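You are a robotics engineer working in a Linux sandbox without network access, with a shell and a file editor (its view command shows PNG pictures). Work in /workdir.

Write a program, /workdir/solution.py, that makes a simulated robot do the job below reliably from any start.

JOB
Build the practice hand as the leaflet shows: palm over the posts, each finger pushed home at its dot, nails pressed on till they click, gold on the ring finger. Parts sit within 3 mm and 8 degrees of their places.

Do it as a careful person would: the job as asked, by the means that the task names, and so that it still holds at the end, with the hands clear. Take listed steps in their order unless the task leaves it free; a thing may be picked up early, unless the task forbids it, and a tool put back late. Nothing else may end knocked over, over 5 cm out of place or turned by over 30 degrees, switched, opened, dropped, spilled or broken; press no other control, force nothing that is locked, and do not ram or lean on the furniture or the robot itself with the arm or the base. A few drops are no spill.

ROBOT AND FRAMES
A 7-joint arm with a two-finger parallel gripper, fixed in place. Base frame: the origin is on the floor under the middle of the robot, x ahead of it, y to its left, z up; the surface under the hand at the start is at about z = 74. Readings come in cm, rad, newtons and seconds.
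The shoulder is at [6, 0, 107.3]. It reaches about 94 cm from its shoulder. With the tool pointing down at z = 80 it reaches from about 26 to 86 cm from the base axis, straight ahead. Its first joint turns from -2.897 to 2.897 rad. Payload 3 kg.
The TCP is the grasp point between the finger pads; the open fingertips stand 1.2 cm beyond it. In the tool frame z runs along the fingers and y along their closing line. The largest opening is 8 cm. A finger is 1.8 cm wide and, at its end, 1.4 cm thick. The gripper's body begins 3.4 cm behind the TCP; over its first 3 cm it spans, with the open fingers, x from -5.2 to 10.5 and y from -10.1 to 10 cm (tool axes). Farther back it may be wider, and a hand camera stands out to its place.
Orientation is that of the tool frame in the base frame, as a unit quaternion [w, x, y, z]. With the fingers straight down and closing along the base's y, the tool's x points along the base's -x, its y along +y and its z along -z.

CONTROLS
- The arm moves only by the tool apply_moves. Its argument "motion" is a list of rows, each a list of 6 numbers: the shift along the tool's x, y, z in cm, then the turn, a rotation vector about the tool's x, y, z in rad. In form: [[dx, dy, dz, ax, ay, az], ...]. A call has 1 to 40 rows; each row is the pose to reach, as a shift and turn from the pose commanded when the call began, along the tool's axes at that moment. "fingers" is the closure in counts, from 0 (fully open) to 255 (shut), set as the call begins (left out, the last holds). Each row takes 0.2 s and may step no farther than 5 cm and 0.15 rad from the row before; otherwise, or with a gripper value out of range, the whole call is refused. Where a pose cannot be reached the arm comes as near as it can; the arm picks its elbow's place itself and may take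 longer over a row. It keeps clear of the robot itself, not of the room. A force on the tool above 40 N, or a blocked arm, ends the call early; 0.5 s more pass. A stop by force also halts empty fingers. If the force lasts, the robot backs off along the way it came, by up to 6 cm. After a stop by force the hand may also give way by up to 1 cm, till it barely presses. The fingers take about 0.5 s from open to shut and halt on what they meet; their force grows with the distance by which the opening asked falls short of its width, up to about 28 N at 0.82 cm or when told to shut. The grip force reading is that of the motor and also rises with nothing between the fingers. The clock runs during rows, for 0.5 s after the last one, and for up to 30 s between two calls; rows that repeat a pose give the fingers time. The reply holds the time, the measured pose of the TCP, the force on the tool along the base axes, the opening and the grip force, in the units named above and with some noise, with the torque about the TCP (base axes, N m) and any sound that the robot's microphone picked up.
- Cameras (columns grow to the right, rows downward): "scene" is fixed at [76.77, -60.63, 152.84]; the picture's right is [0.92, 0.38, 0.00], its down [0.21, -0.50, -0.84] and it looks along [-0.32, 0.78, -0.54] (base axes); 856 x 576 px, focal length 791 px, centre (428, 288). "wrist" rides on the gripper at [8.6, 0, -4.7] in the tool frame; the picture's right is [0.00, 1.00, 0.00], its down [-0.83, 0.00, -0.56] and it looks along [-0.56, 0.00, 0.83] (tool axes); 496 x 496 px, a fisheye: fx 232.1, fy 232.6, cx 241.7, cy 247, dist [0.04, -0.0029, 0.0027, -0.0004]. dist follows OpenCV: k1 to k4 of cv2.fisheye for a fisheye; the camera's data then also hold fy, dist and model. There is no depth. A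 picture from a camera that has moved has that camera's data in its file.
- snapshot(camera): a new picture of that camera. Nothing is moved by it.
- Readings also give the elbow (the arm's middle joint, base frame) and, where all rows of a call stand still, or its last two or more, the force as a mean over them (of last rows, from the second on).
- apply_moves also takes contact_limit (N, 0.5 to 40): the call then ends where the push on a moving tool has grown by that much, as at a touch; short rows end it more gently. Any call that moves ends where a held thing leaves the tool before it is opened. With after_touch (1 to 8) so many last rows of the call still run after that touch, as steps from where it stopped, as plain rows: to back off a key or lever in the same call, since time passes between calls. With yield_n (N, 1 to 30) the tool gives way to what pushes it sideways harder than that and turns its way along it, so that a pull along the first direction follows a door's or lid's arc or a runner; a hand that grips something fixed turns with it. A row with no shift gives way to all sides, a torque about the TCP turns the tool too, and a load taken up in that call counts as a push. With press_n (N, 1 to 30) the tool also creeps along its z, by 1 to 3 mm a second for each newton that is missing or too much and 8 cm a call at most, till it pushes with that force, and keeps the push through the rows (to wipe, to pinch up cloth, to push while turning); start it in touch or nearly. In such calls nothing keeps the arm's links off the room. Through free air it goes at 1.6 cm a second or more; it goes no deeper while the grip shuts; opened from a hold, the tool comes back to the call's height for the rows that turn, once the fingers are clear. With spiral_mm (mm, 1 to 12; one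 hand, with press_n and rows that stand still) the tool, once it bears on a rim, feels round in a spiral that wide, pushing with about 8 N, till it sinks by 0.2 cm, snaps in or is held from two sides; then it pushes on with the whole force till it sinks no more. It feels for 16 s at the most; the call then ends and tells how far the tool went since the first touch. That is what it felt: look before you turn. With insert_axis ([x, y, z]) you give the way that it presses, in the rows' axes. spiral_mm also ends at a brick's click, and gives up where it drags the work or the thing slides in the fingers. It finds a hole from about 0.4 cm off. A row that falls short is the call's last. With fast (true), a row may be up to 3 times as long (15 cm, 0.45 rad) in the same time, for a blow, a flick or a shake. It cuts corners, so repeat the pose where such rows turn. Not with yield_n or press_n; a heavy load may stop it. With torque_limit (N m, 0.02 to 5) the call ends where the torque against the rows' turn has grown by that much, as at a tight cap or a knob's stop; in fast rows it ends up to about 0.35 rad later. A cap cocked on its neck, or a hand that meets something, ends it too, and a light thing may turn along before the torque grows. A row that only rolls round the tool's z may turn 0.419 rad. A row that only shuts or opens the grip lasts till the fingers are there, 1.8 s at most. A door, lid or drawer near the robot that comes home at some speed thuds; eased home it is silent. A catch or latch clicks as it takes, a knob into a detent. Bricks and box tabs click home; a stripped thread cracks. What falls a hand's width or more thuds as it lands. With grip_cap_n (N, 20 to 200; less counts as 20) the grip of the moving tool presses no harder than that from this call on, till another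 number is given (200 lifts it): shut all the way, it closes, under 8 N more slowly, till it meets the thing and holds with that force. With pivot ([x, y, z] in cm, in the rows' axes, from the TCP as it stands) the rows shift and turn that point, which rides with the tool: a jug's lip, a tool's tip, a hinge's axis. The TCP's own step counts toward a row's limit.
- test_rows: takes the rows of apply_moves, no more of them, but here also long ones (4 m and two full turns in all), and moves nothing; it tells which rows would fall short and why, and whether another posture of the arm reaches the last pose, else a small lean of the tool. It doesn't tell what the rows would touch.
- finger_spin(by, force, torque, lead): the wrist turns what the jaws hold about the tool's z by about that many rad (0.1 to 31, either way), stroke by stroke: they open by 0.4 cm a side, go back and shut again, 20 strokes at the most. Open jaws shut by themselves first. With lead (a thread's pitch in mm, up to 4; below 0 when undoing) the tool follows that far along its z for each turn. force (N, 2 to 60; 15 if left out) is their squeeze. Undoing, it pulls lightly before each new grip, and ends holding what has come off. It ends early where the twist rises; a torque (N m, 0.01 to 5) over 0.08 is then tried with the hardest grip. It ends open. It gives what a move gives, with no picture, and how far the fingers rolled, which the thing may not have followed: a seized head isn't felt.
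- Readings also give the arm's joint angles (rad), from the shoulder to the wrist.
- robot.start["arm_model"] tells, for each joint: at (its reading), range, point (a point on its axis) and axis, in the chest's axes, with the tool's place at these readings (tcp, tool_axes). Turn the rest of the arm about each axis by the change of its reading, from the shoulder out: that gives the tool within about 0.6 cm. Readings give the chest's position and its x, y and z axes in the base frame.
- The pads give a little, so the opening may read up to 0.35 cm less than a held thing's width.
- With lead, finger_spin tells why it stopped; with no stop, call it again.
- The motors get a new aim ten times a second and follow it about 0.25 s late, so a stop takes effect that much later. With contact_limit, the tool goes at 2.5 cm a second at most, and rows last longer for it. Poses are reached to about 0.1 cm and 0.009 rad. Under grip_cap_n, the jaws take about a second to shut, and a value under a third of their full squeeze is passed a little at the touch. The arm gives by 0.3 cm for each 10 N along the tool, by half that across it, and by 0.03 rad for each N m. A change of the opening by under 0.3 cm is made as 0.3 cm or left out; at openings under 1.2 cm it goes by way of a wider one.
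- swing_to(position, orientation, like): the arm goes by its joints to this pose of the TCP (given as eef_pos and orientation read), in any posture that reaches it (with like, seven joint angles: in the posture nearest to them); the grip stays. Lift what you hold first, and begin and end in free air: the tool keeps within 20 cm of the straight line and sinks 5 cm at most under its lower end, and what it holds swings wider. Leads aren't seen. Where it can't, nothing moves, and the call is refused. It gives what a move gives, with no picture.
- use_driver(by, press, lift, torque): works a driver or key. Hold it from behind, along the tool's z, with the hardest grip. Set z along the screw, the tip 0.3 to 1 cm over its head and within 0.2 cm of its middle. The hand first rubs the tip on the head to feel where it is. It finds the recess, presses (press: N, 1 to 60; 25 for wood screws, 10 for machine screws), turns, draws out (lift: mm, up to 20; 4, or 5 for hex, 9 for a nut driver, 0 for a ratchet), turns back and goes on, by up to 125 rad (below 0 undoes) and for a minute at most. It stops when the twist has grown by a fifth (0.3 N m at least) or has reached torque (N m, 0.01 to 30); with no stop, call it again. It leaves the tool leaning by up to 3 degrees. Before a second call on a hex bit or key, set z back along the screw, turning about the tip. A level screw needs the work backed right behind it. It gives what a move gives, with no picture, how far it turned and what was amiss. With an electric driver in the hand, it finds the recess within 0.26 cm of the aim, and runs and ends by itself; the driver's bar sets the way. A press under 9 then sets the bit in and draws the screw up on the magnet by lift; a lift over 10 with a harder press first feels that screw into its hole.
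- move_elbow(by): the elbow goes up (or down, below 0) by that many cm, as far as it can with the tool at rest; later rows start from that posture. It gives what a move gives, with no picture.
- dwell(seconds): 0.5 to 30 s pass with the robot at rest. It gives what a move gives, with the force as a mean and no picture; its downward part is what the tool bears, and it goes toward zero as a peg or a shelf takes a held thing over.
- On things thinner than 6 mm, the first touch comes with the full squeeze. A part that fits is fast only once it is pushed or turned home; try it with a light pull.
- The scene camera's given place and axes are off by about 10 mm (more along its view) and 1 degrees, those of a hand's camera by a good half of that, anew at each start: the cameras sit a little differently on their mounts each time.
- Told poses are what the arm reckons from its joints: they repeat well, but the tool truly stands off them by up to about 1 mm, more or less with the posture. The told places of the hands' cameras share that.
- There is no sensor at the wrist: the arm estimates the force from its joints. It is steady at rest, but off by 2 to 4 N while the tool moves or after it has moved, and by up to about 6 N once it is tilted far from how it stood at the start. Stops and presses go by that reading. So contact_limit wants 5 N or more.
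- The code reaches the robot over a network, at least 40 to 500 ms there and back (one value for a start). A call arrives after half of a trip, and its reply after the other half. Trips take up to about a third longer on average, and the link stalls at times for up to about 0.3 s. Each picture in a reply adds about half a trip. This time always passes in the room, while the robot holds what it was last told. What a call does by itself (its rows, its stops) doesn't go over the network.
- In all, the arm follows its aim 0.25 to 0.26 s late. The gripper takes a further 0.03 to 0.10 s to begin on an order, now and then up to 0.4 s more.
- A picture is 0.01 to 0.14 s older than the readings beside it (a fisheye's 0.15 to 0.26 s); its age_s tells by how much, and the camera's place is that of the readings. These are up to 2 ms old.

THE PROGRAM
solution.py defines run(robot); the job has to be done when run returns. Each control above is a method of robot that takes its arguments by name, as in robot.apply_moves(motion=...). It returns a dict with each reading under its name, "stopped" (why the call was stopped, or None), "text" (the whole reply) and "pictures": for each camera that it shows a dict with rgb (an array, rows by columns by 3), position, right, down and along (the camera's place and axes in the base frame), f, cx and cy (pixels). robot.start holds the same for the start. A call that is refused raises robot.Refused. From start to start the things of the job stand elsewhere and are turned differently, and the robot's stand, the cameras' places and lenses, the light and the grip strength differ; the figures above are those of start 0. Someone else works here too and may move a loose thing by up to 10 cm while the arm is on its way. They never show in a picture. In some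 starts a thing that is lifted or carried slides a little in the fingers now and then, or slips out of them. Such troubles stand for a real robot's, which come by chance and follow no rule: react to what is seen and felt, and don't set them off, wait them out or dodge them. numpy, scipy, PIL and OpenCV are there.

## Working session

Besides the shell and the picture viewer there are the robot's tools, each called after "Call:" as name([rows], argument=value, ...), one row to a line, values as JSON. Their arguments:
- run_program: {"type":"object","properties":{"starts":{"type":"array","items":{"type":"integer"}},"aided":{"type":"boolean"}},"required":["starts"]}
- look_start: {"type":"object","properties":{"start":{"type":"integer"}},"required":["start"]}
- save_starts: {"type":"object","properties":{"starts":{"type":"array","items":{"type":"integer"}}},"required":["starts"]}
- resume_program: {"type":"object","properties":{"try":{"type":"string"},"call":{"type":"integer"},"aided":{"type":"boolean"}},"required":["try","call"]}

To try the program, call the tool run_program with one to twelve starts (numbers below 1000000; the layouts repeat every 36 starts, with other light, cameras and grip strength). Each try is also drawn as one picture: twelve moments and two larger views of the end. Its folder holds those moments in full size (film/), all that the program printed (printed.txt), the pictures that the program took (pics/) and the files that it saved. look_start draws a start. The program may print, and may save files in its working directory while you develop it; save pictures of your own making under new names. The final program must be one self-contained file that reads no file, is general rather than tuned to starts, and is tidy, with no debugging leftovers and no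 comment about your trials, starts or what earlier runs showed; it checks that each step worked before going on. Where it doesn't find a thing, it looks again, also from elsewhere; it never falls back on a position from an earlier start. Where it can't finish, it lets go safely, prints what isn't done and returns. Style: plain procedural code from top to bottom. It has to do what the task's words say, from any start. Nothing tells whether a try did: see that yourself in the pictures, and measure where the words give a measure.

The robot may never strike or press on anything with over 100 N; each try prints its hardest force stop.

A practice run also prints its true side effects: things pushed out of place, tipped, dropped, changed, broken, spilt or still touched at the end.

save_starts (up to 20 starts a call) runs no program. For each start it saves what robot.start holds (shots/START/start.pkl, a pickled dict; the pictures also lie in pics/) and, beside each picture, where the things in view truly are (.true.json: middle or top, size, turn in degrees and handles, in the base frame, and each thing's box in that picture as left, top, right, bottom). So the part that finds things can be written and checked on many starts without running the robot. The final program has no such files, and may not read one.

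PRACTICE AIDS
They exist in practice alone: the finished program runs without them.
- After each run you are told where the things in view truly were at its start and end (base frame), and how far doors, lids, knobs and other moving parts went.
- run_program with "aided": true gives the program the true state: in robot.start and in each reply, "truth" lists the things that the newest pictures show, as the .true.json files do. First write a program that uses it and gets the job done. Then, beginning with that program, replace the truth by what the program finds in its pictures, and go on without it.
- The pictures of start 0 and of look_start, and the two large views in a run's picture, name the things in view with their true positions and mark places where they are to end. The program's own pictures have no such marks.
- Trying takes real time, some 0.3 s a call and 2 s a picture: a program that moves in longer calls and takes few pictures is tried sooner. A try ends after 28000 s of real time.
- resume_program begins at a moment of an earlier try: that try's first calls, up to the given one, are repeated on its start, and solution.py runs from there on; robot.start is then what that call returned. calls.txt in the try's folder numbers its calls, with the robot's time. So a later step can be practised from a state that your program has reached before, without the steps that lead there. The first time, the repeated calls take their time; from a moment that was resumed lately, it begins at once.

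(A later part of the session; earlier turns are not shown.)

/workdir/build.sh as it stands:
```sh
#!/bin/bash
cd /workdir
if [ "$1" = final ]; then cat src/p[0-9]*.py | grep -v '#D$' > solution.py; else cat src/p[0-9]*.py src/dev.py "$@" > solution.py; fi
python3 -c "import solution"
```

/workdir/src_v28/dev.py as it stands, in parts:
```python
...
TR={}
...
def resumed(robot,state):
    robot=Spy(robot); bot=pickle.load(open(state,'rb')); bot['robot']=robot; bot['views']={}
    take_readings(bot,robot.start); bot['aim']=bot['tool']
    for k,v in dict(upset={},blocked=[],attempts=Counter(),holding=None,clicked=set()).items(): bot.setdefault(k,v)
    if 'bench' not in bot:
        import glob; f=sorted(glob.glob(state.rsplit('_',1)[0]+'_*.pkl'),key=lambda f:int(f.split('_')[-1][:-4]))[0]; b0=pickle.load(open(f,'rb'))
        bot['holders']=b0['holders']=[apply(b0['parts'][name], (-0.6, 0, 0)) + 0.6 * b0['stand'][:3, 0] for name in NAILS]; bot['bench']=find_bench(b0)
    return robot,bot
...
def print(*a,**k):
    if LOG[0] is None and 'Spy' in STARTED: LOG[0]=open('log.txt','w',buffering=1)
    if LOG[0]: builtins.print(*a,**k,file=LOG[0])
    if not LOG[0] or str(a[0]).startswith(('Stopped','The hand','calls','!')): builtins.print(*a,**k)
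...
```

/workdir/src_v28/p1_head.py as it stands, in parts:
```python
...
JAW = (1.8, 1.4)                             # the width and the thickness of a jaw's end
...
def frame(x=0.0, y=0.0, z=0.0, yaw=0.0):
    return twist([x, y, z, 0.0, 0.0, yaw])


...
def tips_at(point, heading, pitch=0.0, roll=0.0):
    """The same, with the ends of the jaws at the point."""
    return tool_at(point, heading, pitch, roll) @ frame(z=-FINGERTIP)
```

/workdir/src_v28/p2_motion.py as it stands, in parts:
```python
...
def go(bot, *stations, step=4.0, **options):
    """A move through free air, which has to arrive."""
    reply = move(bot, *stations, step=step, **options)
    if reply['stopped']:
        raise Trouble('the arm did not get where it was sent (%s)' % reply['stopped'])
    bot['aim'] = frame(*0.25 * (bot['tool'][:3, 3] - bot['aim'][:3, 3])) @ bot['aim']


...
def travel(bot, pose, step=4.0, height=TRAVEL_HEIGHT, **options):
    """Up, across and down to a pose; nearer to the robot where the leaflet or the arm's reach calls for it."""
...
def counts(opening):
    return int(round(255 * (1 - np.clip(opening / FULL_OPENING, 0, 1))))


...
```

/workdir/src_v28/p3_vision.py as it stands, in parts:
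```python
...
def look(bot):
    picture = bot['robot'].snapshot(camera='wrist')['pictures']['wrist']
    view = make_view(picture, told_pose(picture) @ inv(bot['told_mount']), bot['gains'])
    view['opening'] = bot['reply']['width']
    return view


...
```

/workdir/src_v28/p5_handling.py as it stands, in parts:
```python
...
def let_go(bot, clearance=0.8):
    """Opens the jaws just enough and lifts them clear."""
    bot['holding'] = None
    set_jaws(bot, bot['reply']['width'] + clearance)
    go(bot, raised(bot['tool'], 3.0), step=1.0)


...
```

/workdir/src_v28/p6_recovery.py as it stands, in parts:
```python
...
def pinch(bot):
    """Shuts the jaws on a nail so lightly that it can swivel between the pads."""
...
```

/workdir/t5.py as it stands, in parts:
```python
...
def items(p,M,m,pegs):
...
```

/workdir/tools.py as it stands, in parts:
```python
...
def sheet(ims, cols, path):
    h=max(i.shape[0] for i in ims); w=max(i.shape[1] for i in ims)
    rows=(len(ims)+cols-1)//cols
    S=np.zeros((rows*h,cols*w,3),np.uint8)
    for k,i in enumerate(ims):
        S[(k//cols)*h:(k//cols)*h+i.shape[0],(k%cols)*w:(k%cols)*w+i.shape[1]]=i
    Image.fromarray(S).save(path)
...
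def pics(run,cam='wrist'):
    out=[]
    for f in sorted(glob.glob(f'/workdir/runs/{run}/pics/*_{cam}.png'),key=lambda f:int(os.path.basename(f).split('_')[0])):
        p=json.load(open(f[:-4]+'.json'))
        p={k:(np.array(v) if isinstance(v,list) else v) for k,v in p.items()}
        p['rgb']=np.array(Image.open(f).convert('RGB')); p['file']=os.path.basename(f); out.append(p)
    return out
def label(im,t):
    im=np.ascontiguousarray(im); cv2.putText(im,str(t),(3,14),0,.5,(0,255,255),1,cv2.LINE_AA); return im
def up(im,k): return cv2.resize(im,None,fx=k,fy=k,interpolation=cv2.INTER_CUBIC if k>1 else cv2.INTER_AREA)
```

Call:
run_program(starts=[24,56,36,61], aided=true)

```text
start 24: the program ran to its end; ended at 1113 s after 622 calls; force stops 1, the hardest at 40 N; side effects: none; picture: runs/029_start24/film.png
truly, at the start (base frame, cm): practice stand middle [42.1, 41.6, 76.2], turned -44.0 degrees; practice palm middle [59.1, 23.0, 75.9], turned -49.0 degrees; practice ring finger middle [14.8, 66.8, 75.4], turned -54.0 degrees; practice thumb middle [17.3, 63.0, 75.4], turned -61.0 degrees; practice middle finger middle [19.6, 59.5, 75.4], turned -57.0 degrees; practice little finger middle [21.9, 56.0, 75.4], turned -52.0 degrees; practice index finger middle [24.4, 52.2, 75.4], turned -59.0 degrees; practice nail middle [59.8, 10.4, 76.0], turned -49.0 degrees; practice nail middle [62.5, 12.8, 76.0], turned -49.0 degrees; practice nail middle [65.2, 15.1, 76.0], turned -49.0 degrees; practice nail middle [68.0, 17.5, 76.0], turned -49.0 degrees; practice nail middle [70.7, 19.9, 76.0], turned -49.0 degrees; finger board middle [19.6, 59.5, 74.3], turned -57.0 degrees; practice hand leaflet middle [57.3, 63.0, 87.3], turned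 -46.0 degrees
truly, at the end (base frame, cm): practice stand middle [42.2, 41.6, 76.2], turned -44.0 degrees; practice palm middle [44.6, 44.1, 76.7], turned -44.0 degrees; practice ring finger middle [35.6, 39.0, 76.1], turned -52.0 degrees; practice thumb middle [46.9, 37.2, 76.1], turned 17.0 degrees; practice middle finger middle [37.5, 36.3, 76.1], turned -36.0 degrees; practice little finger middle [35.0, 42.5, 76.1], turned -68.0 degrees; practice index finger middle [40.7, 35.2, 76.1], turned -20.0 degrees; practice nail middle [47.6, 35.0, 76.6], turned 16.0 degrees; practice nail middle [39.5, 32.2, 76.6], turned -23.0 degrees; practice nail middle [35.2, 33.2, 76.6], turned -37.0 degrees; practice nail middle [32.9, 36.9, 76.6], turned -52.0 degrees; practice nail middle [32.5, 41.4, 76.6], turned -65.0 degrees; practice hand leaflet middle [57.3, 63.0, 87.3], turned -46.0 degrees; palm board middle [59.2, 23.2, 75.0], turned -50.0 degrees; finger board middle [19.6, 59.5, 74.3], turned -57.0 degrees
The hand is built.
calls 622 pics 150 sim None real 1787

start 56: the program ran to its end; ended at 1033 s after 567 calls; force stops 0; side effects: none; picture: runs/029_start56/film.png
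truly, at the start (base frame, cm): practice stand middle [34.4, 51.9, 76.2], turned -48.0 degrees; practice palm middle [51.3, 35.2, 75.9], turned -51.0 degrees; practice ring finger middle [10.0, 84.5, 75.4], turned -46.0 degrees; practice thumb middle [13.0, 81.0, 75.4], turned -53.0 degrees; practice middle finger middle [15.8, 77.9, 75.4], turned -49.0 degrees; practice little finger middle [18.5, 74.8, 75.4], turned -44.0 degrees; practice index finger middle [23.6, 70.4, 75.4], turned 166.0 degrees; practice nail middle [51.4, 22.6, 76.0], turned -51.0 degrees; practice nail middle [54.2, 24.9, 76.0], turned -51.0 degrees; practice nail middle [57.0, 27.1, 76.0], turned -51.0 degrees; practice nail middle [59.8, 29.4, 76.0], turned -51.0 degrees; practice nail middle [62.7, 31.6, 76.0], turned -51.0 degrees
truly, at the end (base frame, cm): practice stand middle [34.5, 51.9, 76.2], turned -48.0 degrees; practice palm middle [37.1, 54.2, 76.7], turned -47.0 degrees; practice ring finger middle [27.9, 49.7, 76.1], turned -55.0 degrees; practice thumb middle [39.0, 47.3, 76.1], turned 13.0 degrees; practice middle finger middle [29.6, 46.8, 76.1], turned -40.0 degrees; practice little finger middle [27.4, 53.0, 76.1], turned -69.0 degrees; practice index finger middle [32.7, 45.6, 76.1], turned -25.0 degrees; practice nail middle [39.5, 45.0, 76.6], turned 13.0 degrees; practice nail middle [31.3, 42.7, 76.6], turned -25.0 degrees; practice nail middle [27.1, 43.9, 76.6], turned -39.0 degrees; practice nail middle [25.0, 47.7, 76.6], turned -56.0 degrees; practice nail middle [24.9, 52.1, 76.6], turned -69.0 degrees; practice hand leaflet middle [54.3, 70.1, 87.3], turned -43.0 degrees; palm board middle [53.0, 33.1, 75.0], turned -52.0 degrees; finger board middle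 [15.6, 78.0, 74.3], turned -49.0 degrees
The hand is built.
calls 567 pics 135 sim None real 1673

start 36: the program ran to its end; ended at 2132 s after 1124 calls; force stops 0; side effects: none; picture: runs/029_start36/film.png
truly, at the start (base frame, cm): practice stand middle [35.7, 43.9, 76.2], turned -52.0 degrees; practice palm middle [51.4, 21.8, 75.9], turned 162.0 degrees; practice ring finger middle [11.5, 71.2, 75.4], turned -40.0 degrees; practice thumb middle [14.9, 68.1, 75.4], turned -47.0 degrees; practice middle finger middle [17.9, 65.3, 75.4], turned -43.0 degrees; practice little finger middle [21.0, 62.5, 75.4], turned -38.0 degrees; practice index finger middle [24.4, 59.4, 75.4], turned -45.0 degrees; practice nail middle [56.8, 10.0, 76.0], turned -32.0 degrees; practice nail middle [58.7, 13.1, 76.0], turned -32.0 degrees; practice nail middle [60.6, 16.1, 76.0], turned -32.0 degrees; practice nail middle [62.6, 19.2, 76.0], turned -32.0 degrees; practice nail middle [64.5, 22.2, 76.0], turned -32.0 degrees; finger board middle [17.9, 65.3, 74.3], turned -43.0 degrees
truly, at the end (base frame, cm): practice stand middle [35.8, 43.9, 76.2], turned -52.0 degrees; practice palm middle [38.4, 46.1, 76.7], turned -54.0 degrees; practice ring finger middle [28.6, 42.7, 76.1], turned -62.0 degrees; practice thumb middle [39.4, 39.0, 76.1], turned 7.0 degrees; practice middle finger middle [30.1, 39.6, 76.1], turned -46.0 degrees; practice little finger middle [28.7, 46.1, 76.1], turned -76.0 degrees; practice index finger middle [33.0, 38.0, 76.1], turned -30.0 degrees; practice nail middle [39.7, 36.6, 76.6], turned 6.0 degrees; practice nail middle [31.3, 35.3, 76.6], turned -37.0 degrees; practice nail middle [27.4, 37.0, 76.6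], turned -47.0 degrees; practice nail middle [25.5, 41.1, 76.6], turned -65.0 degrees; practice nail middle [26.1, 45.5, 76.6], turned -79.0 degrees; practice hand leaflet middle [53.3, 67.6, 87.3], turned -37.0 degrees; finger board middle [17.9, 65.3, 74.3], turned -43.0 degrees; palm board middle [52.6, 20.8, 75.0], turned -36.0 degrees
The hand is built.
calls 1124 pics 241 sim None real 3370

start 61: the program ran to its end; ended at 1292 s after 635 calls; force stops 2, the hardest at 48 N; side effects: none; picture: runs/029_start61/film.png
truly, at the start (base frame, cm): practice stand middle [54.7, 45.2, 76.2], turned -52.0 degrees; practice palm middle [75.8, 29.0, 75.9], turned -38.0 degrees; practice ring finger middle [30.5, 74.4, 75.4], turned -25.0 degrees; practice thumb middle [34.5, 72.2, 75.4], turned -32.0 degrees; practice middle finger middle [38.2, 70.2, 75.4], turned -28.0 degrees; practice little finger middle [41.8, 68.3, 75.4], turned -23.0 degrees; practice index finger middle [45.8, 65.2, 75.4], turned -4.0 degrees; practice nail middle [78.9, 16.8, 76.0], turned -38.0 degrees; practice nail middle [81.1, 19.7, 76.0], turned -38.0 degrees; practice nail middle [83.3, 22.5, 76.0], turned -38.0 degrees; practice nail middle [85.6, 25.4, 76.0], turned -38.0 degrees; practice nail middle [87.8, 28.2, 76.0], turned -38.0 degrees
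truly, at the end (base frame, cm): practice stand middle [54.7, 45.3, 76.2], turned -52.0 degrees; practice palm middle [57.5, 47.4, 76.6], turned -51.0 degrees; practice ring finger middle [47.9, 43.5, 76.1], turned -59.0 degrees; practice thumb middle [58.9, 40.3, 76.1], turned 8.0 degrees; practice middle finger middle [49.5, 40.6, 76.1], turned -44.0 degrees; practice little finger middle [47.9, 46.9, 76.1], turned -74.0 degrees; practice index finger middle [52.5, 39.0, 76.1], turned -29.0 degrees; practice nail middle [59.2, 38.0, 76.6], turned 6.0 degrees; practice nail middle [51.0, 36.2, 76.7], turned -33.0 degrees; practice nail middle [46.9, 37.8, 76.6], turned -45.0 degrees; practice nail middle [45.0, 41.8, 76.6], turned -59.0 degrees; practice nail middle [45.3, 46.2, 76.6], turned -75.0 degrees; practice hand leaflet middle [76.8, 64.7, 87.3], turned -39.0 degrees; finger board middle [38.2, 70.2, 74.3], turned -28.0 degrees; palm board middle [78.4, 27.2, 75.0], turned -38.0 degrees
The hand is built.
calls 635 pics 149 sim None real 2093
```

```bash
cd /workdir && cat > brief.sh <<'EOF'
#!/bin/bash
for d in "$@"; do echo "## $d"; grep "=====\|Trying\|UPSET\|limit at\|thud\|TRUE\|Stopped\|left the tool" runs/$d/log.txt | grep -v "last check" | sed 's/===== the /= /' | cut -c1-150; done
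EOF
chmod +x brief.sh; ./brief.sh 029_start24 029_start56 029_start36 029_start61
```

```text
## 029_start24
= palm 26 51.9
= ring finger 54 106.3
= middle finger 85 166.3
= little finger 116 225.0
= index finger 148 284.1
= thumb finger 180 343.5
= nail of the thumb finger 212 404.4
= nail of the index finger 269 493.5
      #296 {} [39.82, 32.39, 77.71] F [1.5, -0.9, 1.7] w 1.25 row 1: passed its limit at 40 N (the rea 
Trying again: the arm did not get where it was sent (stopped in row 1: the force on the tool passed its limit at 40 N (the readings are from after the
= nail of the middle finger 326 581.1
= nail of the ring finger 382 665.7
      #397 {} [52.56, 26.99, 80.05] F [0.9, -0.2, 0.1] w 0.0 row 10: the held thing left the tool; th 
Trying again: the arm did not get where it was sent (stopped in row 10: the held thing left the tool; the commanded pose is now the measured one)
   inspected gold nail UPSET (58.49 26.27 74.93 | 178.8) err (-1.21 -0.05 0.03 | -179.2)
Trying again: the jaws did not get the gold nail
   inspected gold nail UPSET (63.71 27.92 74.93 | 173.4) err (-1.19 -0.04 0.03 | 179.4)
   inspected gold nail UPSET (59.56 17.48 74.92 | -47.6) err (-1.15 0.01 0.02 | -179.6)
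   inspected gold nail UPSET (59.58 17.92 74.90 | -36.5) err (-1.21 0.03 -0.00 | 179.5)
= nail of the little finger 543 984.5
TRUE palm (0.12 0.03 0.00 | 0.0)
TRUE ring (0.05 0.06 0.00 | -0.5) nail (0.11 0.10 0.10 | -0.5)
TRUE middle (0.09 0.09 0.00 | 0.5) nail (0.06 0.09 0.10 | -0.5)
TRUE little (0.08 0.21 0.00 | -1.0) nail (0.03 0.19 0.10 | 2.0)
TRUE index (0.06 -0.01 0.00 | 1.5) nail (0.07 -0.00 0.10 | -1.5)
TRUE thumb (0.02 -0.08 0.00 | 1.5) nail (0.10 -0.16 0.10 | 0.5)
## 029_start56
= palm 26 55.7
= ring finger 54 112.8
= middle finger 86 179.6
= little finger 118 245.0
= index finger 150 308.3
= thumb finger 184 381.4
      #194 {} [30.55, 55.84, 79.91] F [1.6, -0.3, 0.0] w 0.0 row 16: the held thing left the tool; th 
Trying again: the arm did not get where it was sent (stopped in row 16: the held thing left the tool; the commanded pose is now the measured one)
= nail of the thumb finger 228 467.7
= nail of the index finger 295 577.4
= nail of the middle finger 350 667.6
= nail of the ring finger 418 778.2
= nail of the little finger 474 870.2
TRUE palm (0.10 0.07 0.00 | 1.0)
TRUE ring (0.15 -0.09 0.00 | 0.5) nail (0.10 -0.10 0.10 | -0.5)
TRUE middle (0.08 -0.12 0.00 | 0.5) nail (0.09 -0.09 0.10 | 1.5)
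TRUE little (-0.00 -0.08 0.00 | 2.0) nail (0.02 -0.10 0.10 | 2.0)
TRUE index (0.10 -0.14 0.00 | 0.5) nail (0.12 -0.12 0.10 | 0.5)
TRUE thumb (0.11 -0.22 0.00 | 1.5) nail (0.14 -0.23 0.10 | 1.5)
## 029_start36
= palm 26 55.0
= ring finger 55 119.7
= middle finger 87 184.7
= little finger 119 248.3
= index finger 151 310.4
      #161 {} [28.24, 46.17, 79.77] F [-1.1, 1.6, 2.0] w 0.0 row 9: the held thing left the tool; the 
Trying again: the arm did not get where it was sent (stopped in row 9: the held thing left the tool; the commanded pose is now the measured one)
= thumb finger 195 394.0
= nail of the thumb finger 227 458.1
= nail of the index finger 295 569.5
      #312 {} [32.22, 35.2, 79.6] F [0.8, 1.1, 2.1] w 0.0 row 4: the held thing left the tool; the 
Trying again: the arm did not get where it was sent (stopped in row 4: the held thing left the tool; the commanded pose is now the measured one)
   inspected red nail 2 UPSET (33.33 31.86 75.63 | 10.7) err (-1.21 0.15 0.03 | -179.3)
   inspected red nail 2 UPSET (54.55 16.25 74.88 | -32.0) err (-1.22 0.14 -0.02 | 180.0)
      #370 {} [43.63, 25.97, 80.05] F [-2.0, 0.4, 0.9] w 0.0 row 10: the held thing left the tool; th 
Trying again: the arm did not get where it was sent (stopped in row 10: the held thing left the tool; the commanded pose is now the measured one)
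   inspected red nail 2 UPSET (42.93 27.22 74.21 | -46.2) err (-1.24 0.04 -0.09 | 178.8)
   inspected red nail 2 UPSET (54.57 16.27 74.88 | -29.9) err (-1.31 0.09 -0.02 | -179.9)
   inspected red nail 2 UPSET (53.90 17.22 74.86 | -32.0) err (-0.26 -0.41 -0.04 | 177.0)
   inspected red nail 2 UPSET (53.40 18.12 74.86 | -30.7) err (-1.31 0.01 -0.04 | -179.7)
Trying again: there is no free place for the red nail 2
Trying again: the jaws met something on the way down to the red nail 2
Trying again: the red nail 2 slipped out of the jaws
= nail of the middle finger 619 1207.0
   inspected red nail 3 UPSET (54.50 22.70 74.87 | 140.6) err (-1.09 -0.01 -0.03 | 178.6)
   inspected red nail 3 UPSET (54.67 16.25 74.92 | -29.8) err (-1.32 0.11 0.02 | -179.8)
      #666 {} [54.23, 16.51, 76.69] F [1.0, 0.9, 3.4] w 1.22 row 9: the held thing left the tool; the 
Trying again: the arm did not get where it was sent (stopped in row 9: the held thing left the tool; the commanded pose is now the measured one)
   inspected red nail 3 UPSET (56.34 15.42 74.88 | -18.4) err (-1.30 0.06 -0.02 | -179.4)
Trying again: the jaws did not get the nail
   inspected red nail 3 UPSET (56.34 15.41 74.93 | -18.6) err (-1.30 0.06 0.03 | -179.6)
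Trying again: the jaws did not get the nail
   inspected red nail 3 UPSET (56.30 15.42 74.94 | -18.5) err (-1.17 0.10 0.04 | -179.5)
Trying again: the jaws did not get the nail
   inspected red nail 3 UPSET (56.34 15.44 74.93 | -18.5) err (-1.19 0.07 0.03 | -179.5)
Trying again: the jaws did not get the nail
   inspected red nail 3 UPSET (56.35 15.42 74.86 | -18.2) err (-1.21 0.09 -0.04 | -179.2)
Trying again: the jaws did not get the nail
   inspected red nail 3 UPSET (56.34 15.42 74.94 | -18.4) err (-1.20 0.09 0.04 | -179.4)
Trying again: the jaws did not get the nail
   inspected red nail 3 UPSET (56.35 15.43 74.93 | -18.5) err (-1.21 0.07 0.03 | -179.5)
Trying again: the jaws did not get the nail
   inspected red nail 3 UPSET (56.38 15.41 74.90 | -18.5) err (-1.25 0.08 0.00 | -179.5)
Trying again: the jaws met something on the way down to the red nail 3
   inspected red nail 3 UPSET (56.51 15.41 74.91 | -18.2) err (-1.27 0.08 0.01 | -179.2)
   inspected red nail 3 UPSET (54.88 16.18 74.95 | -31.7) err (-1.23 0.10 0.05 | -179.7)
= nail of the ring finger 983 1887.7
= nail of the little finger 1036 1976.2
TRUE palm (0.09 -0.01 0.00 | -2.0)
TRUE ring (0.02 0.61 0.00 | -2.5) nail (0.01 0.75 0.10 | -5.5)
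TRUE middle (0.08 0.52 0.00 | -1.5) nail (0.17 0.59 0.10 | -2.5)
TRUE little (0.06 0.53 0.00 | -1.0) nail (0.08 0.58 0.10 | -4.0)
TRUE index (0.05 0.48 0.00 | -0.5) nail (0.10 0.55 0.10 | -7.5)
TRUE thumb (0.19 0.34 0.00 | -0.5) nail (0.16 0.35 0.10 | -1.5)
## 029_start61
= palm 26 60.1
= ring finger 53 120.1
= middle finger 85 189.0
= little finger 117 256.4
= index finger 149 324.1
= thumb finger 180 390.4
= nail of the thumb finger 212 458.9
= nail of the index finger 269 560.9
= nail of the middle finger 335 679.6
= nail of the ring finger 388 776.0
= nail of the little finger 444 885.5
      #498 {'fingers': 159} [46.71, 45.52, 82.92] F [-1.5, -5.1, 4.1] w 2.94 row 25: passed its limit at 48 N (the re 
Trying again: the arm did not get where it was sent (stopped in row 25: the force on the tool passed its limit at 48 N (the readings are from after th
   inspected red nail 4 UPSET (45.28 48.42 75.64 | 38.5) err (-1.17 0.06 0.04 | 179.5)
      #515 {'fingers': 148} [77.06, 24.13, 75.89] F [0.9, -1.7, 0.3] w 3.36 row 1: passed its limit at 40 N (the rea 
Trying again: the arm did not get where it was sent (out of reach)
   inspected red nail 4 UPSET (77.58 23.55 74.91 | -36.0) err (-1.19 -0.00 0.01 | 180.0)
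TRUE palm (0.13 0.03 0.00 | 1.0)
TRUE ring (0.06 -0.11 0.00 | 0.5) nail (0.18 -0.10 0.10 | 0.5)
TRUE middle (0.15 -0.12 0.00 | 0.5) nail (0.16 -0.23 0.10 | -0.5)
TRUE little (0.20 -0.13 0.00 | 1.0) nail (0.19 -0.13 0.10 | -0.0)
TRUE index (-0.00 -0.24 0.00 | 0.5) nail (0.06 -0.35 0.20 | -3.5)
TRUE thumb (0.01 -0.24 0.00 | 0.5) nail (0.08 -0.25 0.10 | -1.5)
```

```bash
cd /workdir && echo "--24"; grep -B22 -A14 "#296" runs/029_start24/log.txt | cut -c1-170; echo "--61"; sed -n '/nail of the little/,/last check of the thumb/p' runs/029_start61/log.txt | grep -v "feel\|pin shows\|   inspect " | cut -c1-175
```

```text
--24
   nail on red nail 1 0.87 0.87 (0.01 -0.07 0.03 | -2.4)
   pin shows -0.0
===== the nail of the index finger 269 493.5
   hand 0.89 0.76 (46.99 48.29 75.27 | 46.4) err (0.00 0.06 -0.03 | 0.4)
   finger index 0.96 0.93 (-0.01 0.01 0.04 | 0.6)
   inspect red nail 2 [0.83 0.86] (63.08 13.10 75.70 | 38.2)
   loose fit 0.97 (62.95 13.14 76.13 | 41.6 lean -0.2 -1.0)
   pin shows -0.0
   inspected red nail 2  (62.95 13.14 76.12 | 41.5) err (-0.04 -0.04 0.12 | 0.5)
   plan red nail 2 cost 0.0 own 0.0 turn 0 slide 0.0 (-0.20 0.00 1.03 | -0.0) [True]
   confirm red nail 2 0.92 (-0.06 -0.00 0.00 | 0.7)
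   gripped red nail 2 1.25 (0.05 0.01 0.02 | 0.4 lean 0.1 0.1)
   hole 1.0 (0.04 -0.03 0.00 | -0.0)
      feel [0.04 0.09 0.75] [ 0.1 -0.3  0.6] [0. 0.]
      feel [0.05 0.06 0.66] [-0.2 -0.7  0.7] [0. 0.]
      feel [0.05 0.07 0.57] [-0.1 -0.7  0.4] [0. 0.]
      feel [0.03 0.04 0.47] [-0.8 -1.8  2.5] [0. 0.]
      feel [0.04 0.04 0.32] [-0.1 -0.8  0.3] [0. 0.]
      feel [0.03 0.04 0.26] [-0.2 -0.8  0.7] [0. 0.]
      feel [0.02 0.05 0.24] [-1.6 -1.4  3.8] [0. 0.]
      feel [ 0.04 -0.    0.14] [1.  0.4 0.5] [0. 0.]
   pin 0 0 (0.01 -0.04 0.14 | -0.4 lean 0.1 0.1)
      #296 {} [39.82, 32.39, 77.71] F [1.5, -0.9, 1.7] w 1.25 row 1: passed its limit at 40 N (the rea 
      #297 {'contact_limit': 5} [39.83, 32.47, 77.72] F [0.9, -0.6, 0.9] w 1.25 row 3: changed by as much as was asked;  
Trying again: the arm did not get where it was sent (stopped in row 1: the force on the tool passed its limit at 40 N (the readings are from after the stop); the commande
   hand 0.92 0.9 (46.97 48.31 75.31 | 45.9) err (0.07 0.02 0.01 | -0.1)
   nail on red nail 2 0.87 0.89 (0.04 -0.11 0.24 | -1.5)
   pin shows -0.0
      feel [0.03 0.02 2.1 ] [ 0.4  0.  -0.4] [0. 0.]
      feel [ 0.02 -0.01  2.01] [ 0.6 -0.2 -0.2] [0. 0.]
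      feel [ 0.01 -0.    1.92] [ 0.5 -0.1  0.3] [0. 0.]
      feel [-0.   -0.02  1.81] [ 0.5 -0.2  0. ] [0. 0.]
      feel [0.03 0.01 1.72] [ 0.5 -0.1 -0.2] [0. 0.]
      feel [0.05 0.03 1.68] [ 0.2 -0.5  2.3] [0. 0.]
      feel [0.07 0.02 1.61] [-0.1 -0.5  3.7] [0. 0.]
      feel [0.07 0.05 1.54] [-1.2 -1.4  5.7] [0. 0.]
      feel [0.05 0.04 1.52] [ 0.1 -0.1  6.4] [-0.06 -0.05]
--61
===== the nail of the little finger 444 885.5
   hand 0.61 0.91 (60.38 51.33 75.26 | 38.9) err (-0.04 0.04 -0.04 | -0.1)
   finger little 0.88 0.87 (-0.04 -0.00 0.01 | 0.2)
   loose fit 1.0 (88.00 28.65 76.06 | 52.2 lean -0.8 1.2)
   inspected red nail 4  (88.00 28.66 76.06 | 52.5) err (-0.06 0.04 0.06 | 0.5)
   plan red nail 4 cost 8.7 own 8.3 turn -20 slide 0.0 (-0.33 0.00 1.14 | 180.0 lean 0.0 39.0) [True]
   confirm red nail 4 0.99 (0.07 -0.00 0.00 | 0.4)
   gripped red nail 4 1.28 (-0.01 0.00 -0.01 | 0.2 lean 0.3 0.0)
   hole 1.0 (-0.02 0.07 0.00 | -0.0)
   pin 0 0 (0.05 0.09 0.52 | -0.1 lean 0.2 -0.2)
   pin 0.17 0.0 (0.21 0.02 0.53 | -0.1 lean 0.2 -0.2)
   pin 0.09 0.15 (0.12 0.23 0.39 | 0.1 lean 0.3 -0.2)
   hand 0.48 0.84 (60.39 51.34 75.24 | 38.8) err (-0.03 0.04 -0.06 | -0.2)
   nail on red nail 4 0.45 0.26 (0.35 0.39 0.20 | -10.4)
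   hand 0.6 0.92 (60.36 51.35 75.27 | 38.9) err (-0.04 0.07 -0.03 | -0.1)
   finger little 0.96 0.88 (0.01 -0.02 0.03 | 0.4)
   loose fit 0.67 (45.45 47.30 76.40 | 99.6 lean 41.0 -72.6)
   inspected red nail 4  (45.45 47.30 76.40 | 99.6 lean 41.0 -72.6) err (-0.93 0.52 1.00 | 166.6 lean 41.0 -72.6)
   plan red nail 4 cost 6.9 own 0.6 turn 5 slide 0.0 (-0.20 0.00 1.03 | -0.0) [True]
      #498 {'fingers': 159} [46.71, 45.52, 82.92] F [-1.5, -5.1, 4.1] w 2.94 row 25: passed its limit at 48 N (the re 
Trying again: the arm did not get where it was sent (stopped in row 25: the force on the tool passed its limit at 48 N (the readings are from after the stop); the commanded po
   hand 0.5 0.94 (60.39 51.36 75.26 | 38.7) err (-0.02 0.06 -0.04 | -0.3)
   finger little 0.9 0.92 (-0.02 0.03 0.02 | 1.0)
   loose fit 1.0 (45.30 48.42 75.70 | 38.5 lean -3.6 -5.5)
   inspected red nail 4 UPSET (45.28 48.42 75.64 | 38.5) err (-1.17 0.06 0.04 | 179.5)
   plan red nail 4 cost 1.0 own 1.0 turn 0 slide 0.0 (-0.50 0.00 0.90 | 90.0) [True, False, False]
   gripped red nail 4 2.56 (-0.14 0.08 -0.02 | -0.3 lean -0.6 -1.6)
      #513 {'contact_limit': 5} [77.11, 24.07, 75.89] F [1.3, -2.7, 0.3] w 2.56 row 10: changed by as much as was asked; 
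      #514 {'contact_limit': 5} [77.05, 24.17, 75.88] F [-0.4, -2.8, 4.0] w 2.56 row 3: changed by as much as was asked;  
      #515 {'fingers': 148} [77.06, 24.13, 75.89] F [0.9, -1.7, 0.3] w 3.36 row 1: passed its limit at 40 N (the rea 
Trying again: the arm did not get where it was sent (out of reach)
   hand 0.62 0.92 (60.38 51.33 75.27 | 38.7) err (-0.03 0.04 -0.03 | -0.3)
   finger little 0.9 0.91 (-0.02 0.02 0.00 | 0.9)
   loose fit 1.0 (77.60 23.54 74.98 | -36.0 lean 0.3 -6.6)
   inspected red nail 4 UPSET (77.58 23.55 74.91 | -36.0) err (-1.19 -0.00 0.01 | 180.0)
      #527 {'contact_limit': 5} [77.31, 23.77, 76.01] F [1.0, -2.4, 1.4] w 2.75 row 9: changed by as much as was asked;  
      #528 {'contact_limit': 5} [77.3, 23.78, 76.01] F [0.3, -3.1, 2.7] w 2.78 row 6: changed by as much as was asked;  
   board at 74.61 [0.3, -3.1, 2.7]
   pinch 1.42 1.38 0.5
   pinch 1.38 1.41 0.5
   pinch 1.35 1.38 1.9
   hand 0.49 0.9 (60.38 51.36 75.31 | 38.8) err (-0.02 0.07 0.01 | -0.2)
   finger little 0.97 0.89 (-0.00 0.02 0.02 | 1.1)
   loose fit 0.99 (75.75 24.88 75.18 | 144.8 lean 2.1 -15.4)
   inspected red nail 4  (75.75 24.89 75.10 | 144.0 lean 0.2 -14.0) err (-0.71 0.06 0.30 | -1.0 lean 0.2 -14.0)
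   plan red nail 4 cost 0.0 own 0.0 turn 0 slide 0.0 (-0.20 0.00 1.03 | -0.0) [True]
   confirm red nail 4 0.83 (-0.03 -0.02 -0.00 | 1.1)
   gripped red nail 4 1.22 (0.05 0.05 -0.03 | -0.2 lean -0.1 0.1)
   hole 1.0 (-0.03 0.01 0.00 | 0.0)
   pin 0 0 (-0.09 -0.03 0.48 | -0.0 lean -0.1 -0.1)
   pin 0.17 0.0 (0.11 -0.02 0.07 | -0.0 lean -0.1 -0.1)
   hand 0.53 0.84 (60.41 51.35 75.27 | 38.7) err (-0.00 0.04 -0.03 | -0.3)
   nail on red nail 4 0.86 0.97 (0.05 -0.07 0.24 | 0.3)
      #594 {} [45.73, 46.28, 78.15] F [-0.2, -1.1, 20.6] w 0.0 None snap
   hand 0.49 0.84 (60.44 51.32 75.24 | 38.6) err (-0.00 0.00 -0.06 | -0.4)
   nail on red nail 4 0.86 0.95 (0.01 -0.07 0.06 | -0.1)
===== the last check of the thumb finger 600 1219.5
```

```bash
cd /workdir && for f in runs/0{13,15,28,29}_*/; do cat $f/log.txt $f/printed.txt 2>/dev/null | grep "   pin [-0-9]" | sed 's/.*pin //;s/|.*//;s/(//' | awk '{printf "[%s,%s]%s ", $1,$2,$5} END {print ""}'; done; sed -n '/nail of the index/,/nail of the ring/p' runs/029_start36/log.txt | grep -v "feel\|pin shows\|   inspect \|   hand\|   finger " | cut -c1-165 | head -120
```

```text
[0,0]0.14 [0,0]0.13 [0,0]0.15 [0,0]0.13 [0,0]0.10 
[0,0]0.20 [0,0]0.27 [0,0]0.08 [0,0]0.13 

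[0,0]0.13 [0,0]0.12 [0,0]0.18 [0,0]0.12 [0,0]0.06 
[0,0]0.30 [0,0]0.37 [0.17,0.0]0.79 [0.09,0.15]0.72 [-0.08,0.15]0.32 [0,0]0.76 [0.17,0.0]0.73 [0.09,0.15]0.66 [-0.08,0.15]0.70 [-0.17,0.0]0.29 [0,0]0.14 [0,0]0.21 


[0,0]0.17 [0,0]0.16 [0,0]0.12 [0,0]0.16 [0,0]0.60 [0.17,0.0]0.66 [0.09,0.15]0.63 [-0.08,0.15]0.24 
[0,0]0.14 [0,0]0.07 [0,0]0.13 
[0,0]0.06 [0,0]0.14 [0,0]0.12 [0,0]0.13 [0,0]0.18 
[0,0]0.14 [0,0]0.35 [0,0]0.20 [0,0]0.15 [0,0]0.14 
[0,0]0.12 [0,0]0.11 [0,0]0.15 [0,0]0.08 [0,0]0.09 
[0,0]0.13 [0,0]0.11 [0,0]0.20 [0,0]0.12 [0,0]0.52 [0.17,0.0]0.53 [0.09,0.15]0.39 [0,0]0.48 [0.17,0.0]0.07 
===== the nail of the index finger 295 569.5
   loose fit 0.98 (59.01 13.46 76.07 | 56.3 lean 2.0 2.5)
   inspected red nail 2  (59.01 13.46 76.09 | 57.0) err (-0.13 -0.07 0.09 | -1.0)
   plan red nail 2 cost 0.0 own 0.0 turn 0 slide 0.0 (-0.20 0.00 1.03 | -0.0) [True]
   confirm red nail 2 0.78 (-0.06 -0.01 0.00 | -0.9)
   gripped red nail 2 1.22 (0.07 0.03 -0.03 | 0.1)
   hole 1.0 (-0.02 0.01 0.00 | 0.0)
      #312 {} [32.22, 35.2, 79.6] F [0.8, 1.1, 2.1] w 0.0 row 4: the held thing left the tool; the 
Trying again: the arm did not get where it was sent (stopped in row 4: the held thing left the tool; the commanded pose is now the measured one)
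   loose fit 1.0 (33.35 31.87 75.69 | 10.7 lean 3.6 -5.6)
   inspected red nail 2 UPSET (33.33 31.86 75.63 | 10.7) err (-1.21 0.15 0.03 | -179.3)
   plan red nail 2 cost 0.0 own 0.0 turn 0 slide 0.0 (-0.50 0.00 0.90 | -0.0) [True, False, False]
   gripped red nail 2 1.22 (-0.04 0.02 -0.01 | 0.1 lean -0.0 0.1)
   set down red nail 2 (0.03 -0.00 -0.13 | 0.0 lean 0.2 0.1)
   loose fit 1.0 (54.57 16.25 74.94 | -32.0 lean 1.5 -5.8)
   inspected red nail 2 UPSET (54.55 16.25 74.88 | -32.0) err (-1.22 0.14 -0.02 | 180.0)
      #342 {'contact_limit': 5} [54.23, 16.41, 75.98] F [-1.9, 0.7, 1.1] w 2.81 row 9: changed by as much as was asked;  
      #343 {'contact_limit': 5} [54.23, 16.41, 75.98] F [-2.2, 0.5, 1.2] w 2.82 row 4: changed by as much as was asked;  
   board at 74.58 [-2.2, 0.5, 1.2]
   pinch 1.42 1.43 0.4
   pinch 1.38 1.43 0.3
   pinch 1.35 1.38 2.8
   loose fit 0.99 (52.38 17.59 75.13 | 145.5 lean 2.5 -15.8)
   inspected red nail 2  (52.38 17.60 75.10 | 144.6 lean 0.2 -14.0) err (-0.15 0.09 0.40 | 0.6 lean 0.2 -14.0)
   plan red nail 2 cost 0.0 own 0.0 turn 0 slide 0.0 (-0.20 0.00 1.03 | -0.0) [True]
   confirm red nail 2 0.55 (0.22 -0.06 0.00 | -5.9)
   gripped red nail 2 1.21 (-0.02 -0.01 0.00 | -0.2 lean 0.1 0.1)
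      #370 {} [43.63, 25.97, 80.05] F [-2.0, 0.4, 0.9] w 0.0 row 10: the held thing left the tool; th 
Trying again: the arm did not get where it was sent (stopped in row 10: the held thing left the tool; the commanded pose is now the measured one)
   loose fit 0.96 (42.95 27.20 74.32 | -46.2 lean 0.6 -9.8)
   inspected red nail 2 UPSET (42.93 27.22 74.21 | -46.2) err (-1.24 0.04 -0.09 | 178.8)
   plan red nail 2 cost 0.0 own 0.0 turn 0 slide 0.0 (-0.50 0.00 0.90 | -0.0) [True, False, False]
      #383 {'contact_limit': 8} [42.58, 27.6, 75.23] F [-1.5, 1.2, 2.5] w 2.5 row 6: changed by as much as was asked;  
   gripped red nail 2 1.21 (0.02 0.01 -0.12 | -0.0 lean 0.2 -0.2)
      #388 {'contact_limit': 5} [54.13, 16.62, 75.81] F [-0.8, 0.9, 3.3] w 1.21 row 3: changed by as much as was asked;  
   set down red nail 2 (-0.03 0.05 -0.26 | -0.1 lean 0.2 0.3)
   loose fit 1.0 (54.59 16.27 74.95 | -29.9 lean 1.9 -6.7)
   inspected red nail 2 UPSET (54.57 16.27 74.88 | -29.9) err (-1.31 0.09 -0.02 | -179.9)
      #401 {'contact_limit': 5} [54.27, 16.47, 75.99] F [-0.6, -0.1, 3.1] w 2.82 row 9: changed by as much as was asked;  
      #402 {'contact_limit': 5} [54.27, 16.48, 75.99] F [-0.9, -0.1, 3.2] w 2.82 row 4: changed by as much as was asked;  
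   board at 74.59 [-0.9, -0.1, 3.2]
   pinch 1.42 1.43 0.0
   pinch 1.38 1.43 0.0
   pinch 1.35 1.38 2.2
   loose fit 1.0 (53.92 17.22 74.93 | -32.0 lean 5.8 -7.0)
   inspected red nail 2 UPSET (53.90 17.22 74.86 | -32.0) err (-0.26 -0.41 -0.04 | 177.0)
      #425 {'contact_limit': 5} [53.54, 17.43, 76.0] F [-1.4, 1.6, 2.0] w 2.82 row 9: changed by as much as was asked;  
      #426 {'contact_limit': 5} [53.54, 17.43, 76.0] F [-0.7, 0.8, 1.3] w 2.82 row 4: changed by as much as was asked;  
   board at 74.6 [-0.7, 0.8, 1.3]
   pinch 1.42 1.43 0.0
   pinch 1.38 1.43 0.0
   pinch 1.35 1.24 35.9
   loose fit 1.0 (53.42 18.12 74.93 | -30.7 lean 3.2 -6.3)
   inspected red nail 2 UPSET (53.40 18.12 74.86 | -30.7) err (-1.31 0.01 -0.04 | -179.7)
   plan red nail 2 cost 0.0 own 0.0 turn 0 slide 0.0 (-0.50 0.00 0.90 | -0.0) [True, False, False]
   gripped red nail 2 1.21 (-0.02 0.06 -0.05 | -0.3)
      #452 {'contact_limit': 6} [54.19, 16.61, 77.67] F [-0.8, 0.7, 4.1] w 1.21 row 5: changed by as much as was asked;  
      #453 {'contact_limit': 6} [54.18, 16.62, 77.67] F [-0.3, 0.8, 3.5] w 1.21 row 3: changed by as much as was asked;  
      #455 {'contact_limit': 5} [54.26, 16.62, 77.66] F [-0.1, 0.0, 2.5] w 1.21 row 8: changed by as much as was asked;  
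      #456 {'contact_limit': 5} [54.19, 16.59, 77.65] F [-0.7, 0.3, 4.1] w 1.21 row 4: changed by as much as was asked;  
Trying again: there is no free place for the red nail 2
   loose fit 0.81 (54.88 18.18 75.03 | -53.1 lean -1.2 -14.4)
   inspected red nail 2  (54.88 18.18 75.10 | -52.5 lean -0.1 -14.0) err (0.04 -0.01 0.40 | 0.5 lean -0.1 -14.0)
   plan red nail 2 cost 0.0 own 0.0 turn 0 slide 0.0 (-0.20 0.00 1.03 | -0.0) [True]
   confirm red nail 2 0.82 (0.05 -0.08 -0.00 | -0.5)
      #470 {'contact_limit': 8} [54.56, 18.54, 77.57] F [-1.1, 1.6, 2.7] w 2.74 row 3: changed by as much as was asked;  
      #471 {'contact_limit': 8} [54.57, 18.55, 77.57] F [-0.5, 1.2, 1.7] w 2.74 row 2: changed by as much as was asked;  
Trying again: the jaws met something on the way down to the red nail 2
   loose fit 0.78 (54.88 18.15 75.09 | -53.1 lean -3.2 -12.5)
   inspected red nail 2  (54.88 18.16 75.10 | -52.5 lean -0.2 -14.0) err (0.06 -0.02 0.40 | 0.5 lean -0.2 -14.0)
   plan red nail 2 cost 1.0 own 1.0 turn 0 slide 0.0 (-0.50 0.00 0.90 | 90.0) [True, False, False]
   gripped red nail 2 1.16 (-0.14 -0.14 -0.91 | 0.2 lean -0.7 -0.4)
Trying again: the red nail 2 slipped out of the jaws
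   loose fit 0.99 (51.54 18.67 74.98 | 173.4 lean 23.6 -9.8)
   inspected red nail 2  (51.52 18.73 75.10 | 167.7 lean 1.4 -14.0) err (-0.01 -0.07 0.60 | -6.3 lean 1.4 -14.0)
   plan red nail 2 cost 0.0 own 0.0 turn 0 slide 0.0 (-0.20 0.00 1.03 | -0.0) [True]
   confirm red nail 2 0.51 (-0.02 0.10 0.00 | 4.4)
   gripped red nail 2 1.1 (0.02 0.01 0.03 | -0.4 lean 0.1 0.1)
   hole 1.0 (-0.02 0.02 0.00 | -0.0)
   pin 0 0 (-0.03 0.00 0.35 | 0.2 lean -0.3 -0.3)
   nail on red nail 2 0.9 0.61 (-0.02 -0.14 -0.13 | -4.1)
   confirm red nail 2 0.74 (-0.17 0.04 0.00 | 3.6)
      #523 {'fingers': 255} [32.23, 35.16, 77.43] F [-1.9, -0.1, 1.8] w 1.43 None snap
   gripped red nail 2 1.43 (0.01 0.01 0.02 | -0.5 lean 0.2 -0.0)
   nail on red nail 2 0.9 0.89 (-0.00 -0.29 0.08 | -4.7)
   confirm red nail 2 0.64 (-0.00 0.04 0.00 | 1.2)
   gripped red nail 2 1.26 (-0.05 -0.00 -0.07 | -0.3 lean -0.1 -0.1)
   nail on red nail 2 0.91 0.87 (-0.01 -0.37 0.08 | -3.8)
   confirm red nail 2 0.62 (0.00 0.04 0.00 | 0.6)
   gripped red nail 2 1.26 (-0.05 -0.00 -0.05 | -0.5 lean 0.3 -0.1)
   nail on red nail 2 0.89 0.88 (0.02 -0.14 0.10 | -6.0)
   confirm red nail 2 0.65 (-0.03 0.05 0.00 | 1.4)
   gripped red nail 2 1.26 (-0.03 0.01 -0.03 | -0.3 lean 0.1 0.1)
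   nail on red nail 2 0.91 0.87 (0.01 -0.18 0.05 | -5.6)
   nail on red nail 2 0.9 0.86 (0.00 -0.14 0.07 | -6.9)
   nail on red nail 2 0.9 0.89 (-0.01 -0.11 0.07 | -7.0)
===== the nail of the middle finger 619 1207.0
   search red nail 3 0.86 (54.60 22.47 75.70 | 141.3)
   loose fit 1.0 (54.50 22.72 74.94 | 140.6 lean -8.4 -6.9)
   inspected red nail 3 UPSET (54.50 22.70 74.87 | 140.6) err (-1.09 -0.01 -0.03 | 178.6)
   plan red nail 3 cost 0.0 own 0.0 turn 0 slide 0.0 (-0.50 0.00 0.90 | -0.0) [True, False, False]
   gripped red nail 3 1.21 (0.02 0.02 -0.05 | -0.2 lean 0.2 0.3)
      #641 {'contact_limit': 5} [54.16, 16.62, 75.85] F [-0.4, -0.3, 3.4] w 1.21 row 11: changed by as much as was asked; 
   set down red nail 3 (0.01 0.06 -0.15 | 0.5 lean -0.0 -0.4)
   loose fit 1.0 (54.68 16.24 74.98 | -29.8 lean 0.1 -5.7)
   inspected red nail 3 UPSET (54.67 16.25 74.92 | -29.8) err (-1.32 0.11 0.02 | -179.8)
      #654 {'contact_limit': 5} [54.4, 16.41, 76.0] F [-1.7, 0.3, 2.8] w 2.82 row 9: changed by as much as was asked;  
      #655 {'contact_limit': 5} [54.4, 16.41, 76.0] F [-1.7, 0.5, 2.5] w 2.82 row 4: changed by as much as was asked;  
   board at 74.6 [-1.7, 0.5, 2.5]
   pinch 1.42 1.43 0.1
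   pinch 1.38 1.43 0.1
   pinch 1.35 1.38 1.8
   pinch 1.32 1.38 3.6
      #666 {} [54.23, 16.51, 76.69] F [1.0, 0.9, 3.4] w 1.22 row 9: the held thing left the tool; the 
Trying again: the arm did not get where it was sent (stopped in row 9: the held thing left the tool; the commanded pose is now the measured one)
   loose fit 0.98 (56.36 15.42 74.94 | -18.4 lean 1.9 -5.8)
   inspected red nail 3 UPSET (56.34 15.42 74.88 | -18.4) err (-1.30 0.06 -0.02 | -179.4)
      #678 {'contact_limit': 6} [56.0, 15.54, 77.41] F [0.4, 0.4, 1.8] w 2.82 row 3: changed by as much as was asked;  
      #679 {'contact_limit': 6} [56.0, 15.54, 77.41] F [-0.2, 2.1, 1.9] w 2.82 row 2: changed by as much as was asked;  
      #680 {'contact_limit': 5} [56.01, 15.57, 77.41] F [-0.3, 2.1, 1.6] w 2.82 row 4: changed by as much as was asked;  
```

```bash
cd /workdir && cat > showc.py <<'EOF'
import sys
from tools import *
run=sys.argv[1]; a=int(sys.argv[2]); b=int(sys.argv[3]); step=int(sys.argv[4]) if len(sys.argv)>4 else 1; crop=int(sys.argv[5]) if len(sys.argv)>5 else 0
P=[p for p in pics(run) if a<=int(p['file'].split('_')[0])<=b]
if len(sys.argv)>6:
    c=np.array(eval(sys.argv[6])); P=[p for p in P if np.linalg.norm(p['position'][:2]-c[:2])<c[2]]
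P=P[::step][:12]; cy=220
ims=[p['rgb'][max(cy-crop,0):max(cy-crop,0)+2*crop,242-crop:242+crop] if crop else p['rgb'] for p in P]
sheet([label(up(i.copy(),300/i.shape[1]),p['file'].split('_')[0]) for i,p in zip(ims,P)],4,'tmp/a.png')
EOF
ls runs/029_start36/pics/*.png | sed 's/.*\///;s/_wrist.png//' | sort -n | tr '\n' ' ' | cut -c250-700; python3 showc.py 029_start36 325 500 1 190 "(53,16,9)"
```

```text
 236 238 250 252 254 264 266 268 270 273 275 277 283 299 301 303 312 314 336 338 340 342 345 347 349 355 360 362 365 367 378 381 383 385 404 406 408 410 413 422 424 426 428 441 443 445 447 466 468 470 472 491 493 495 498 512 514 516 518 520 527 529 531 533 542 544 546 549 551 557 570 572 574 583 585 587 595 597 599 607 609 611 620 622 648 650 674 676 678 680 682 684 686 688 690 703 705 707 709 729 731 733 735 759 761 764 766 790 792 794 796 821 82
```

View /workdir/tmp/a.png

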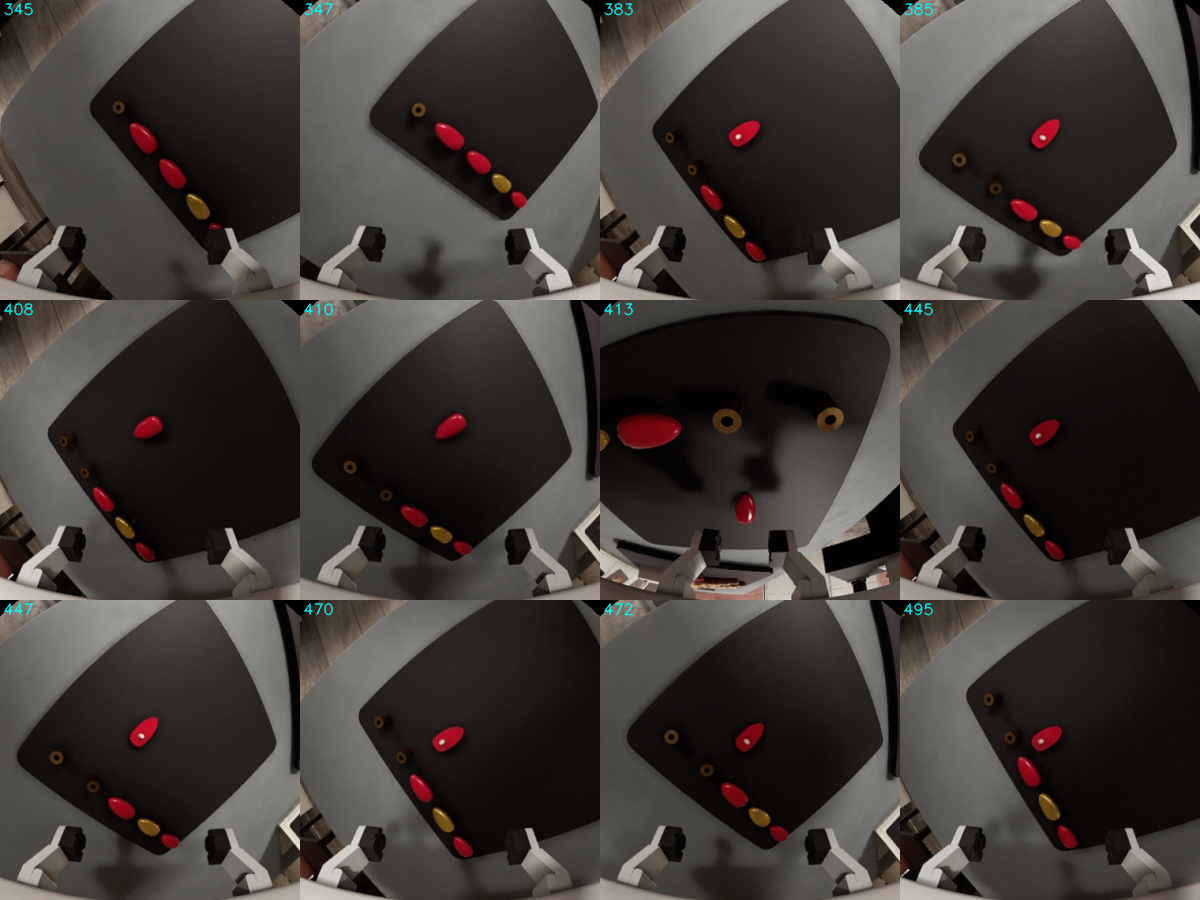

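```bash
cd /workdir && sed -n 394,402p runs/029_start36/calls.txt; ls runs/029_start36/*.pkl; cat > src/exp16.py <<'EOF'
def run(robot):
    robot,bot=resumed(robot,'/workdir/runs/029_start36/state_295.pkl')
    def show(note):
        TR.clear(); r=bot['reply']; look(bot)
        b=TR.get('palm board',{})
        print('!',note,np.round(r['eef_pos'],2),'w',r['width'],'gf',r['grasp_force'],'F',r['force'],'board',b.get('centre'),b.get('yaw'),[(t['centre'],t['tilt']) for k,t in TR.items() if k.startswith('nail') and norm(np.array(t['centre'])-bot['tool'][:3,3])<4.2])
    nail=frame(54.57,16.27,74.6,np.radians(-29.9))
    def jaws(ahead, height, pitch):
        return nail @ tips_at((-0.7 - ahead, 0, height + JAW[0] / 2 * abs(np.sin(pitch))), np.pi, pitch)
    travel(bot, jaws(0, 2.0, 0.28), fingers=counts(2.8)); show('above')
    go(bot, jaws(0, 0.08, 0.28), step=0.3,settle=2); show('down')
    pinch(bot); show('pinched')
    go(bot, jaws(0, 2.0, 0.28), step=0.8,settle=2); show('up')
    go(bot, jaws(-1.5, 2.0, -0.82), jaws(-1.5, 1.0, -0.82), step=0.8,settle=2); show('tipped')
    for a,h in ((-1.3,.5),(-.55,.4),(.2,.3),(.8,.23),(1.4,.17),(2,.1)):
        go(bot, jaws(a,h,-.82), step=0.1,settle=2); show('%.1f %.2f'%(a,h))
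    let_go(bot,1.0); show('end')
EOF
./build.sh src/exp16.py
```

```text
394 786.3 s snapshot
395 790.7 s apply_moves
396 790.9 s snapshot
397 794.2 s apply_moves
398 794.4 s snapshot
399 801.9 s apply_moves
400 803.8 s apply_moves
401 806.2 s apply_moves
402 807.6 s apply_moves
runs/029_start36/state_1036.pkl
runs/029_start36/state_1089.pkl
runs/029_start36/state_1105.pkl
runs/029_start36/state_1109.pkl
runs/029_start36/state_1113.pkl
runs/029_start36/state_1117.pkl
runs/029_start36/state_119.pkl
runs/029_start36/state_151.pkl
runs/029_start36/state_195.pkl
runs/029_start36/state_227.pkl
runs/029_start36/state_26.pkl
runs/029_start36/state_295.pkl
runs/029_start36/state_55.pkl
runs/029_start36/state_619.pkl
runs/029_start36/state_87.pkl
runs/029_start36/state_983.pkl
```

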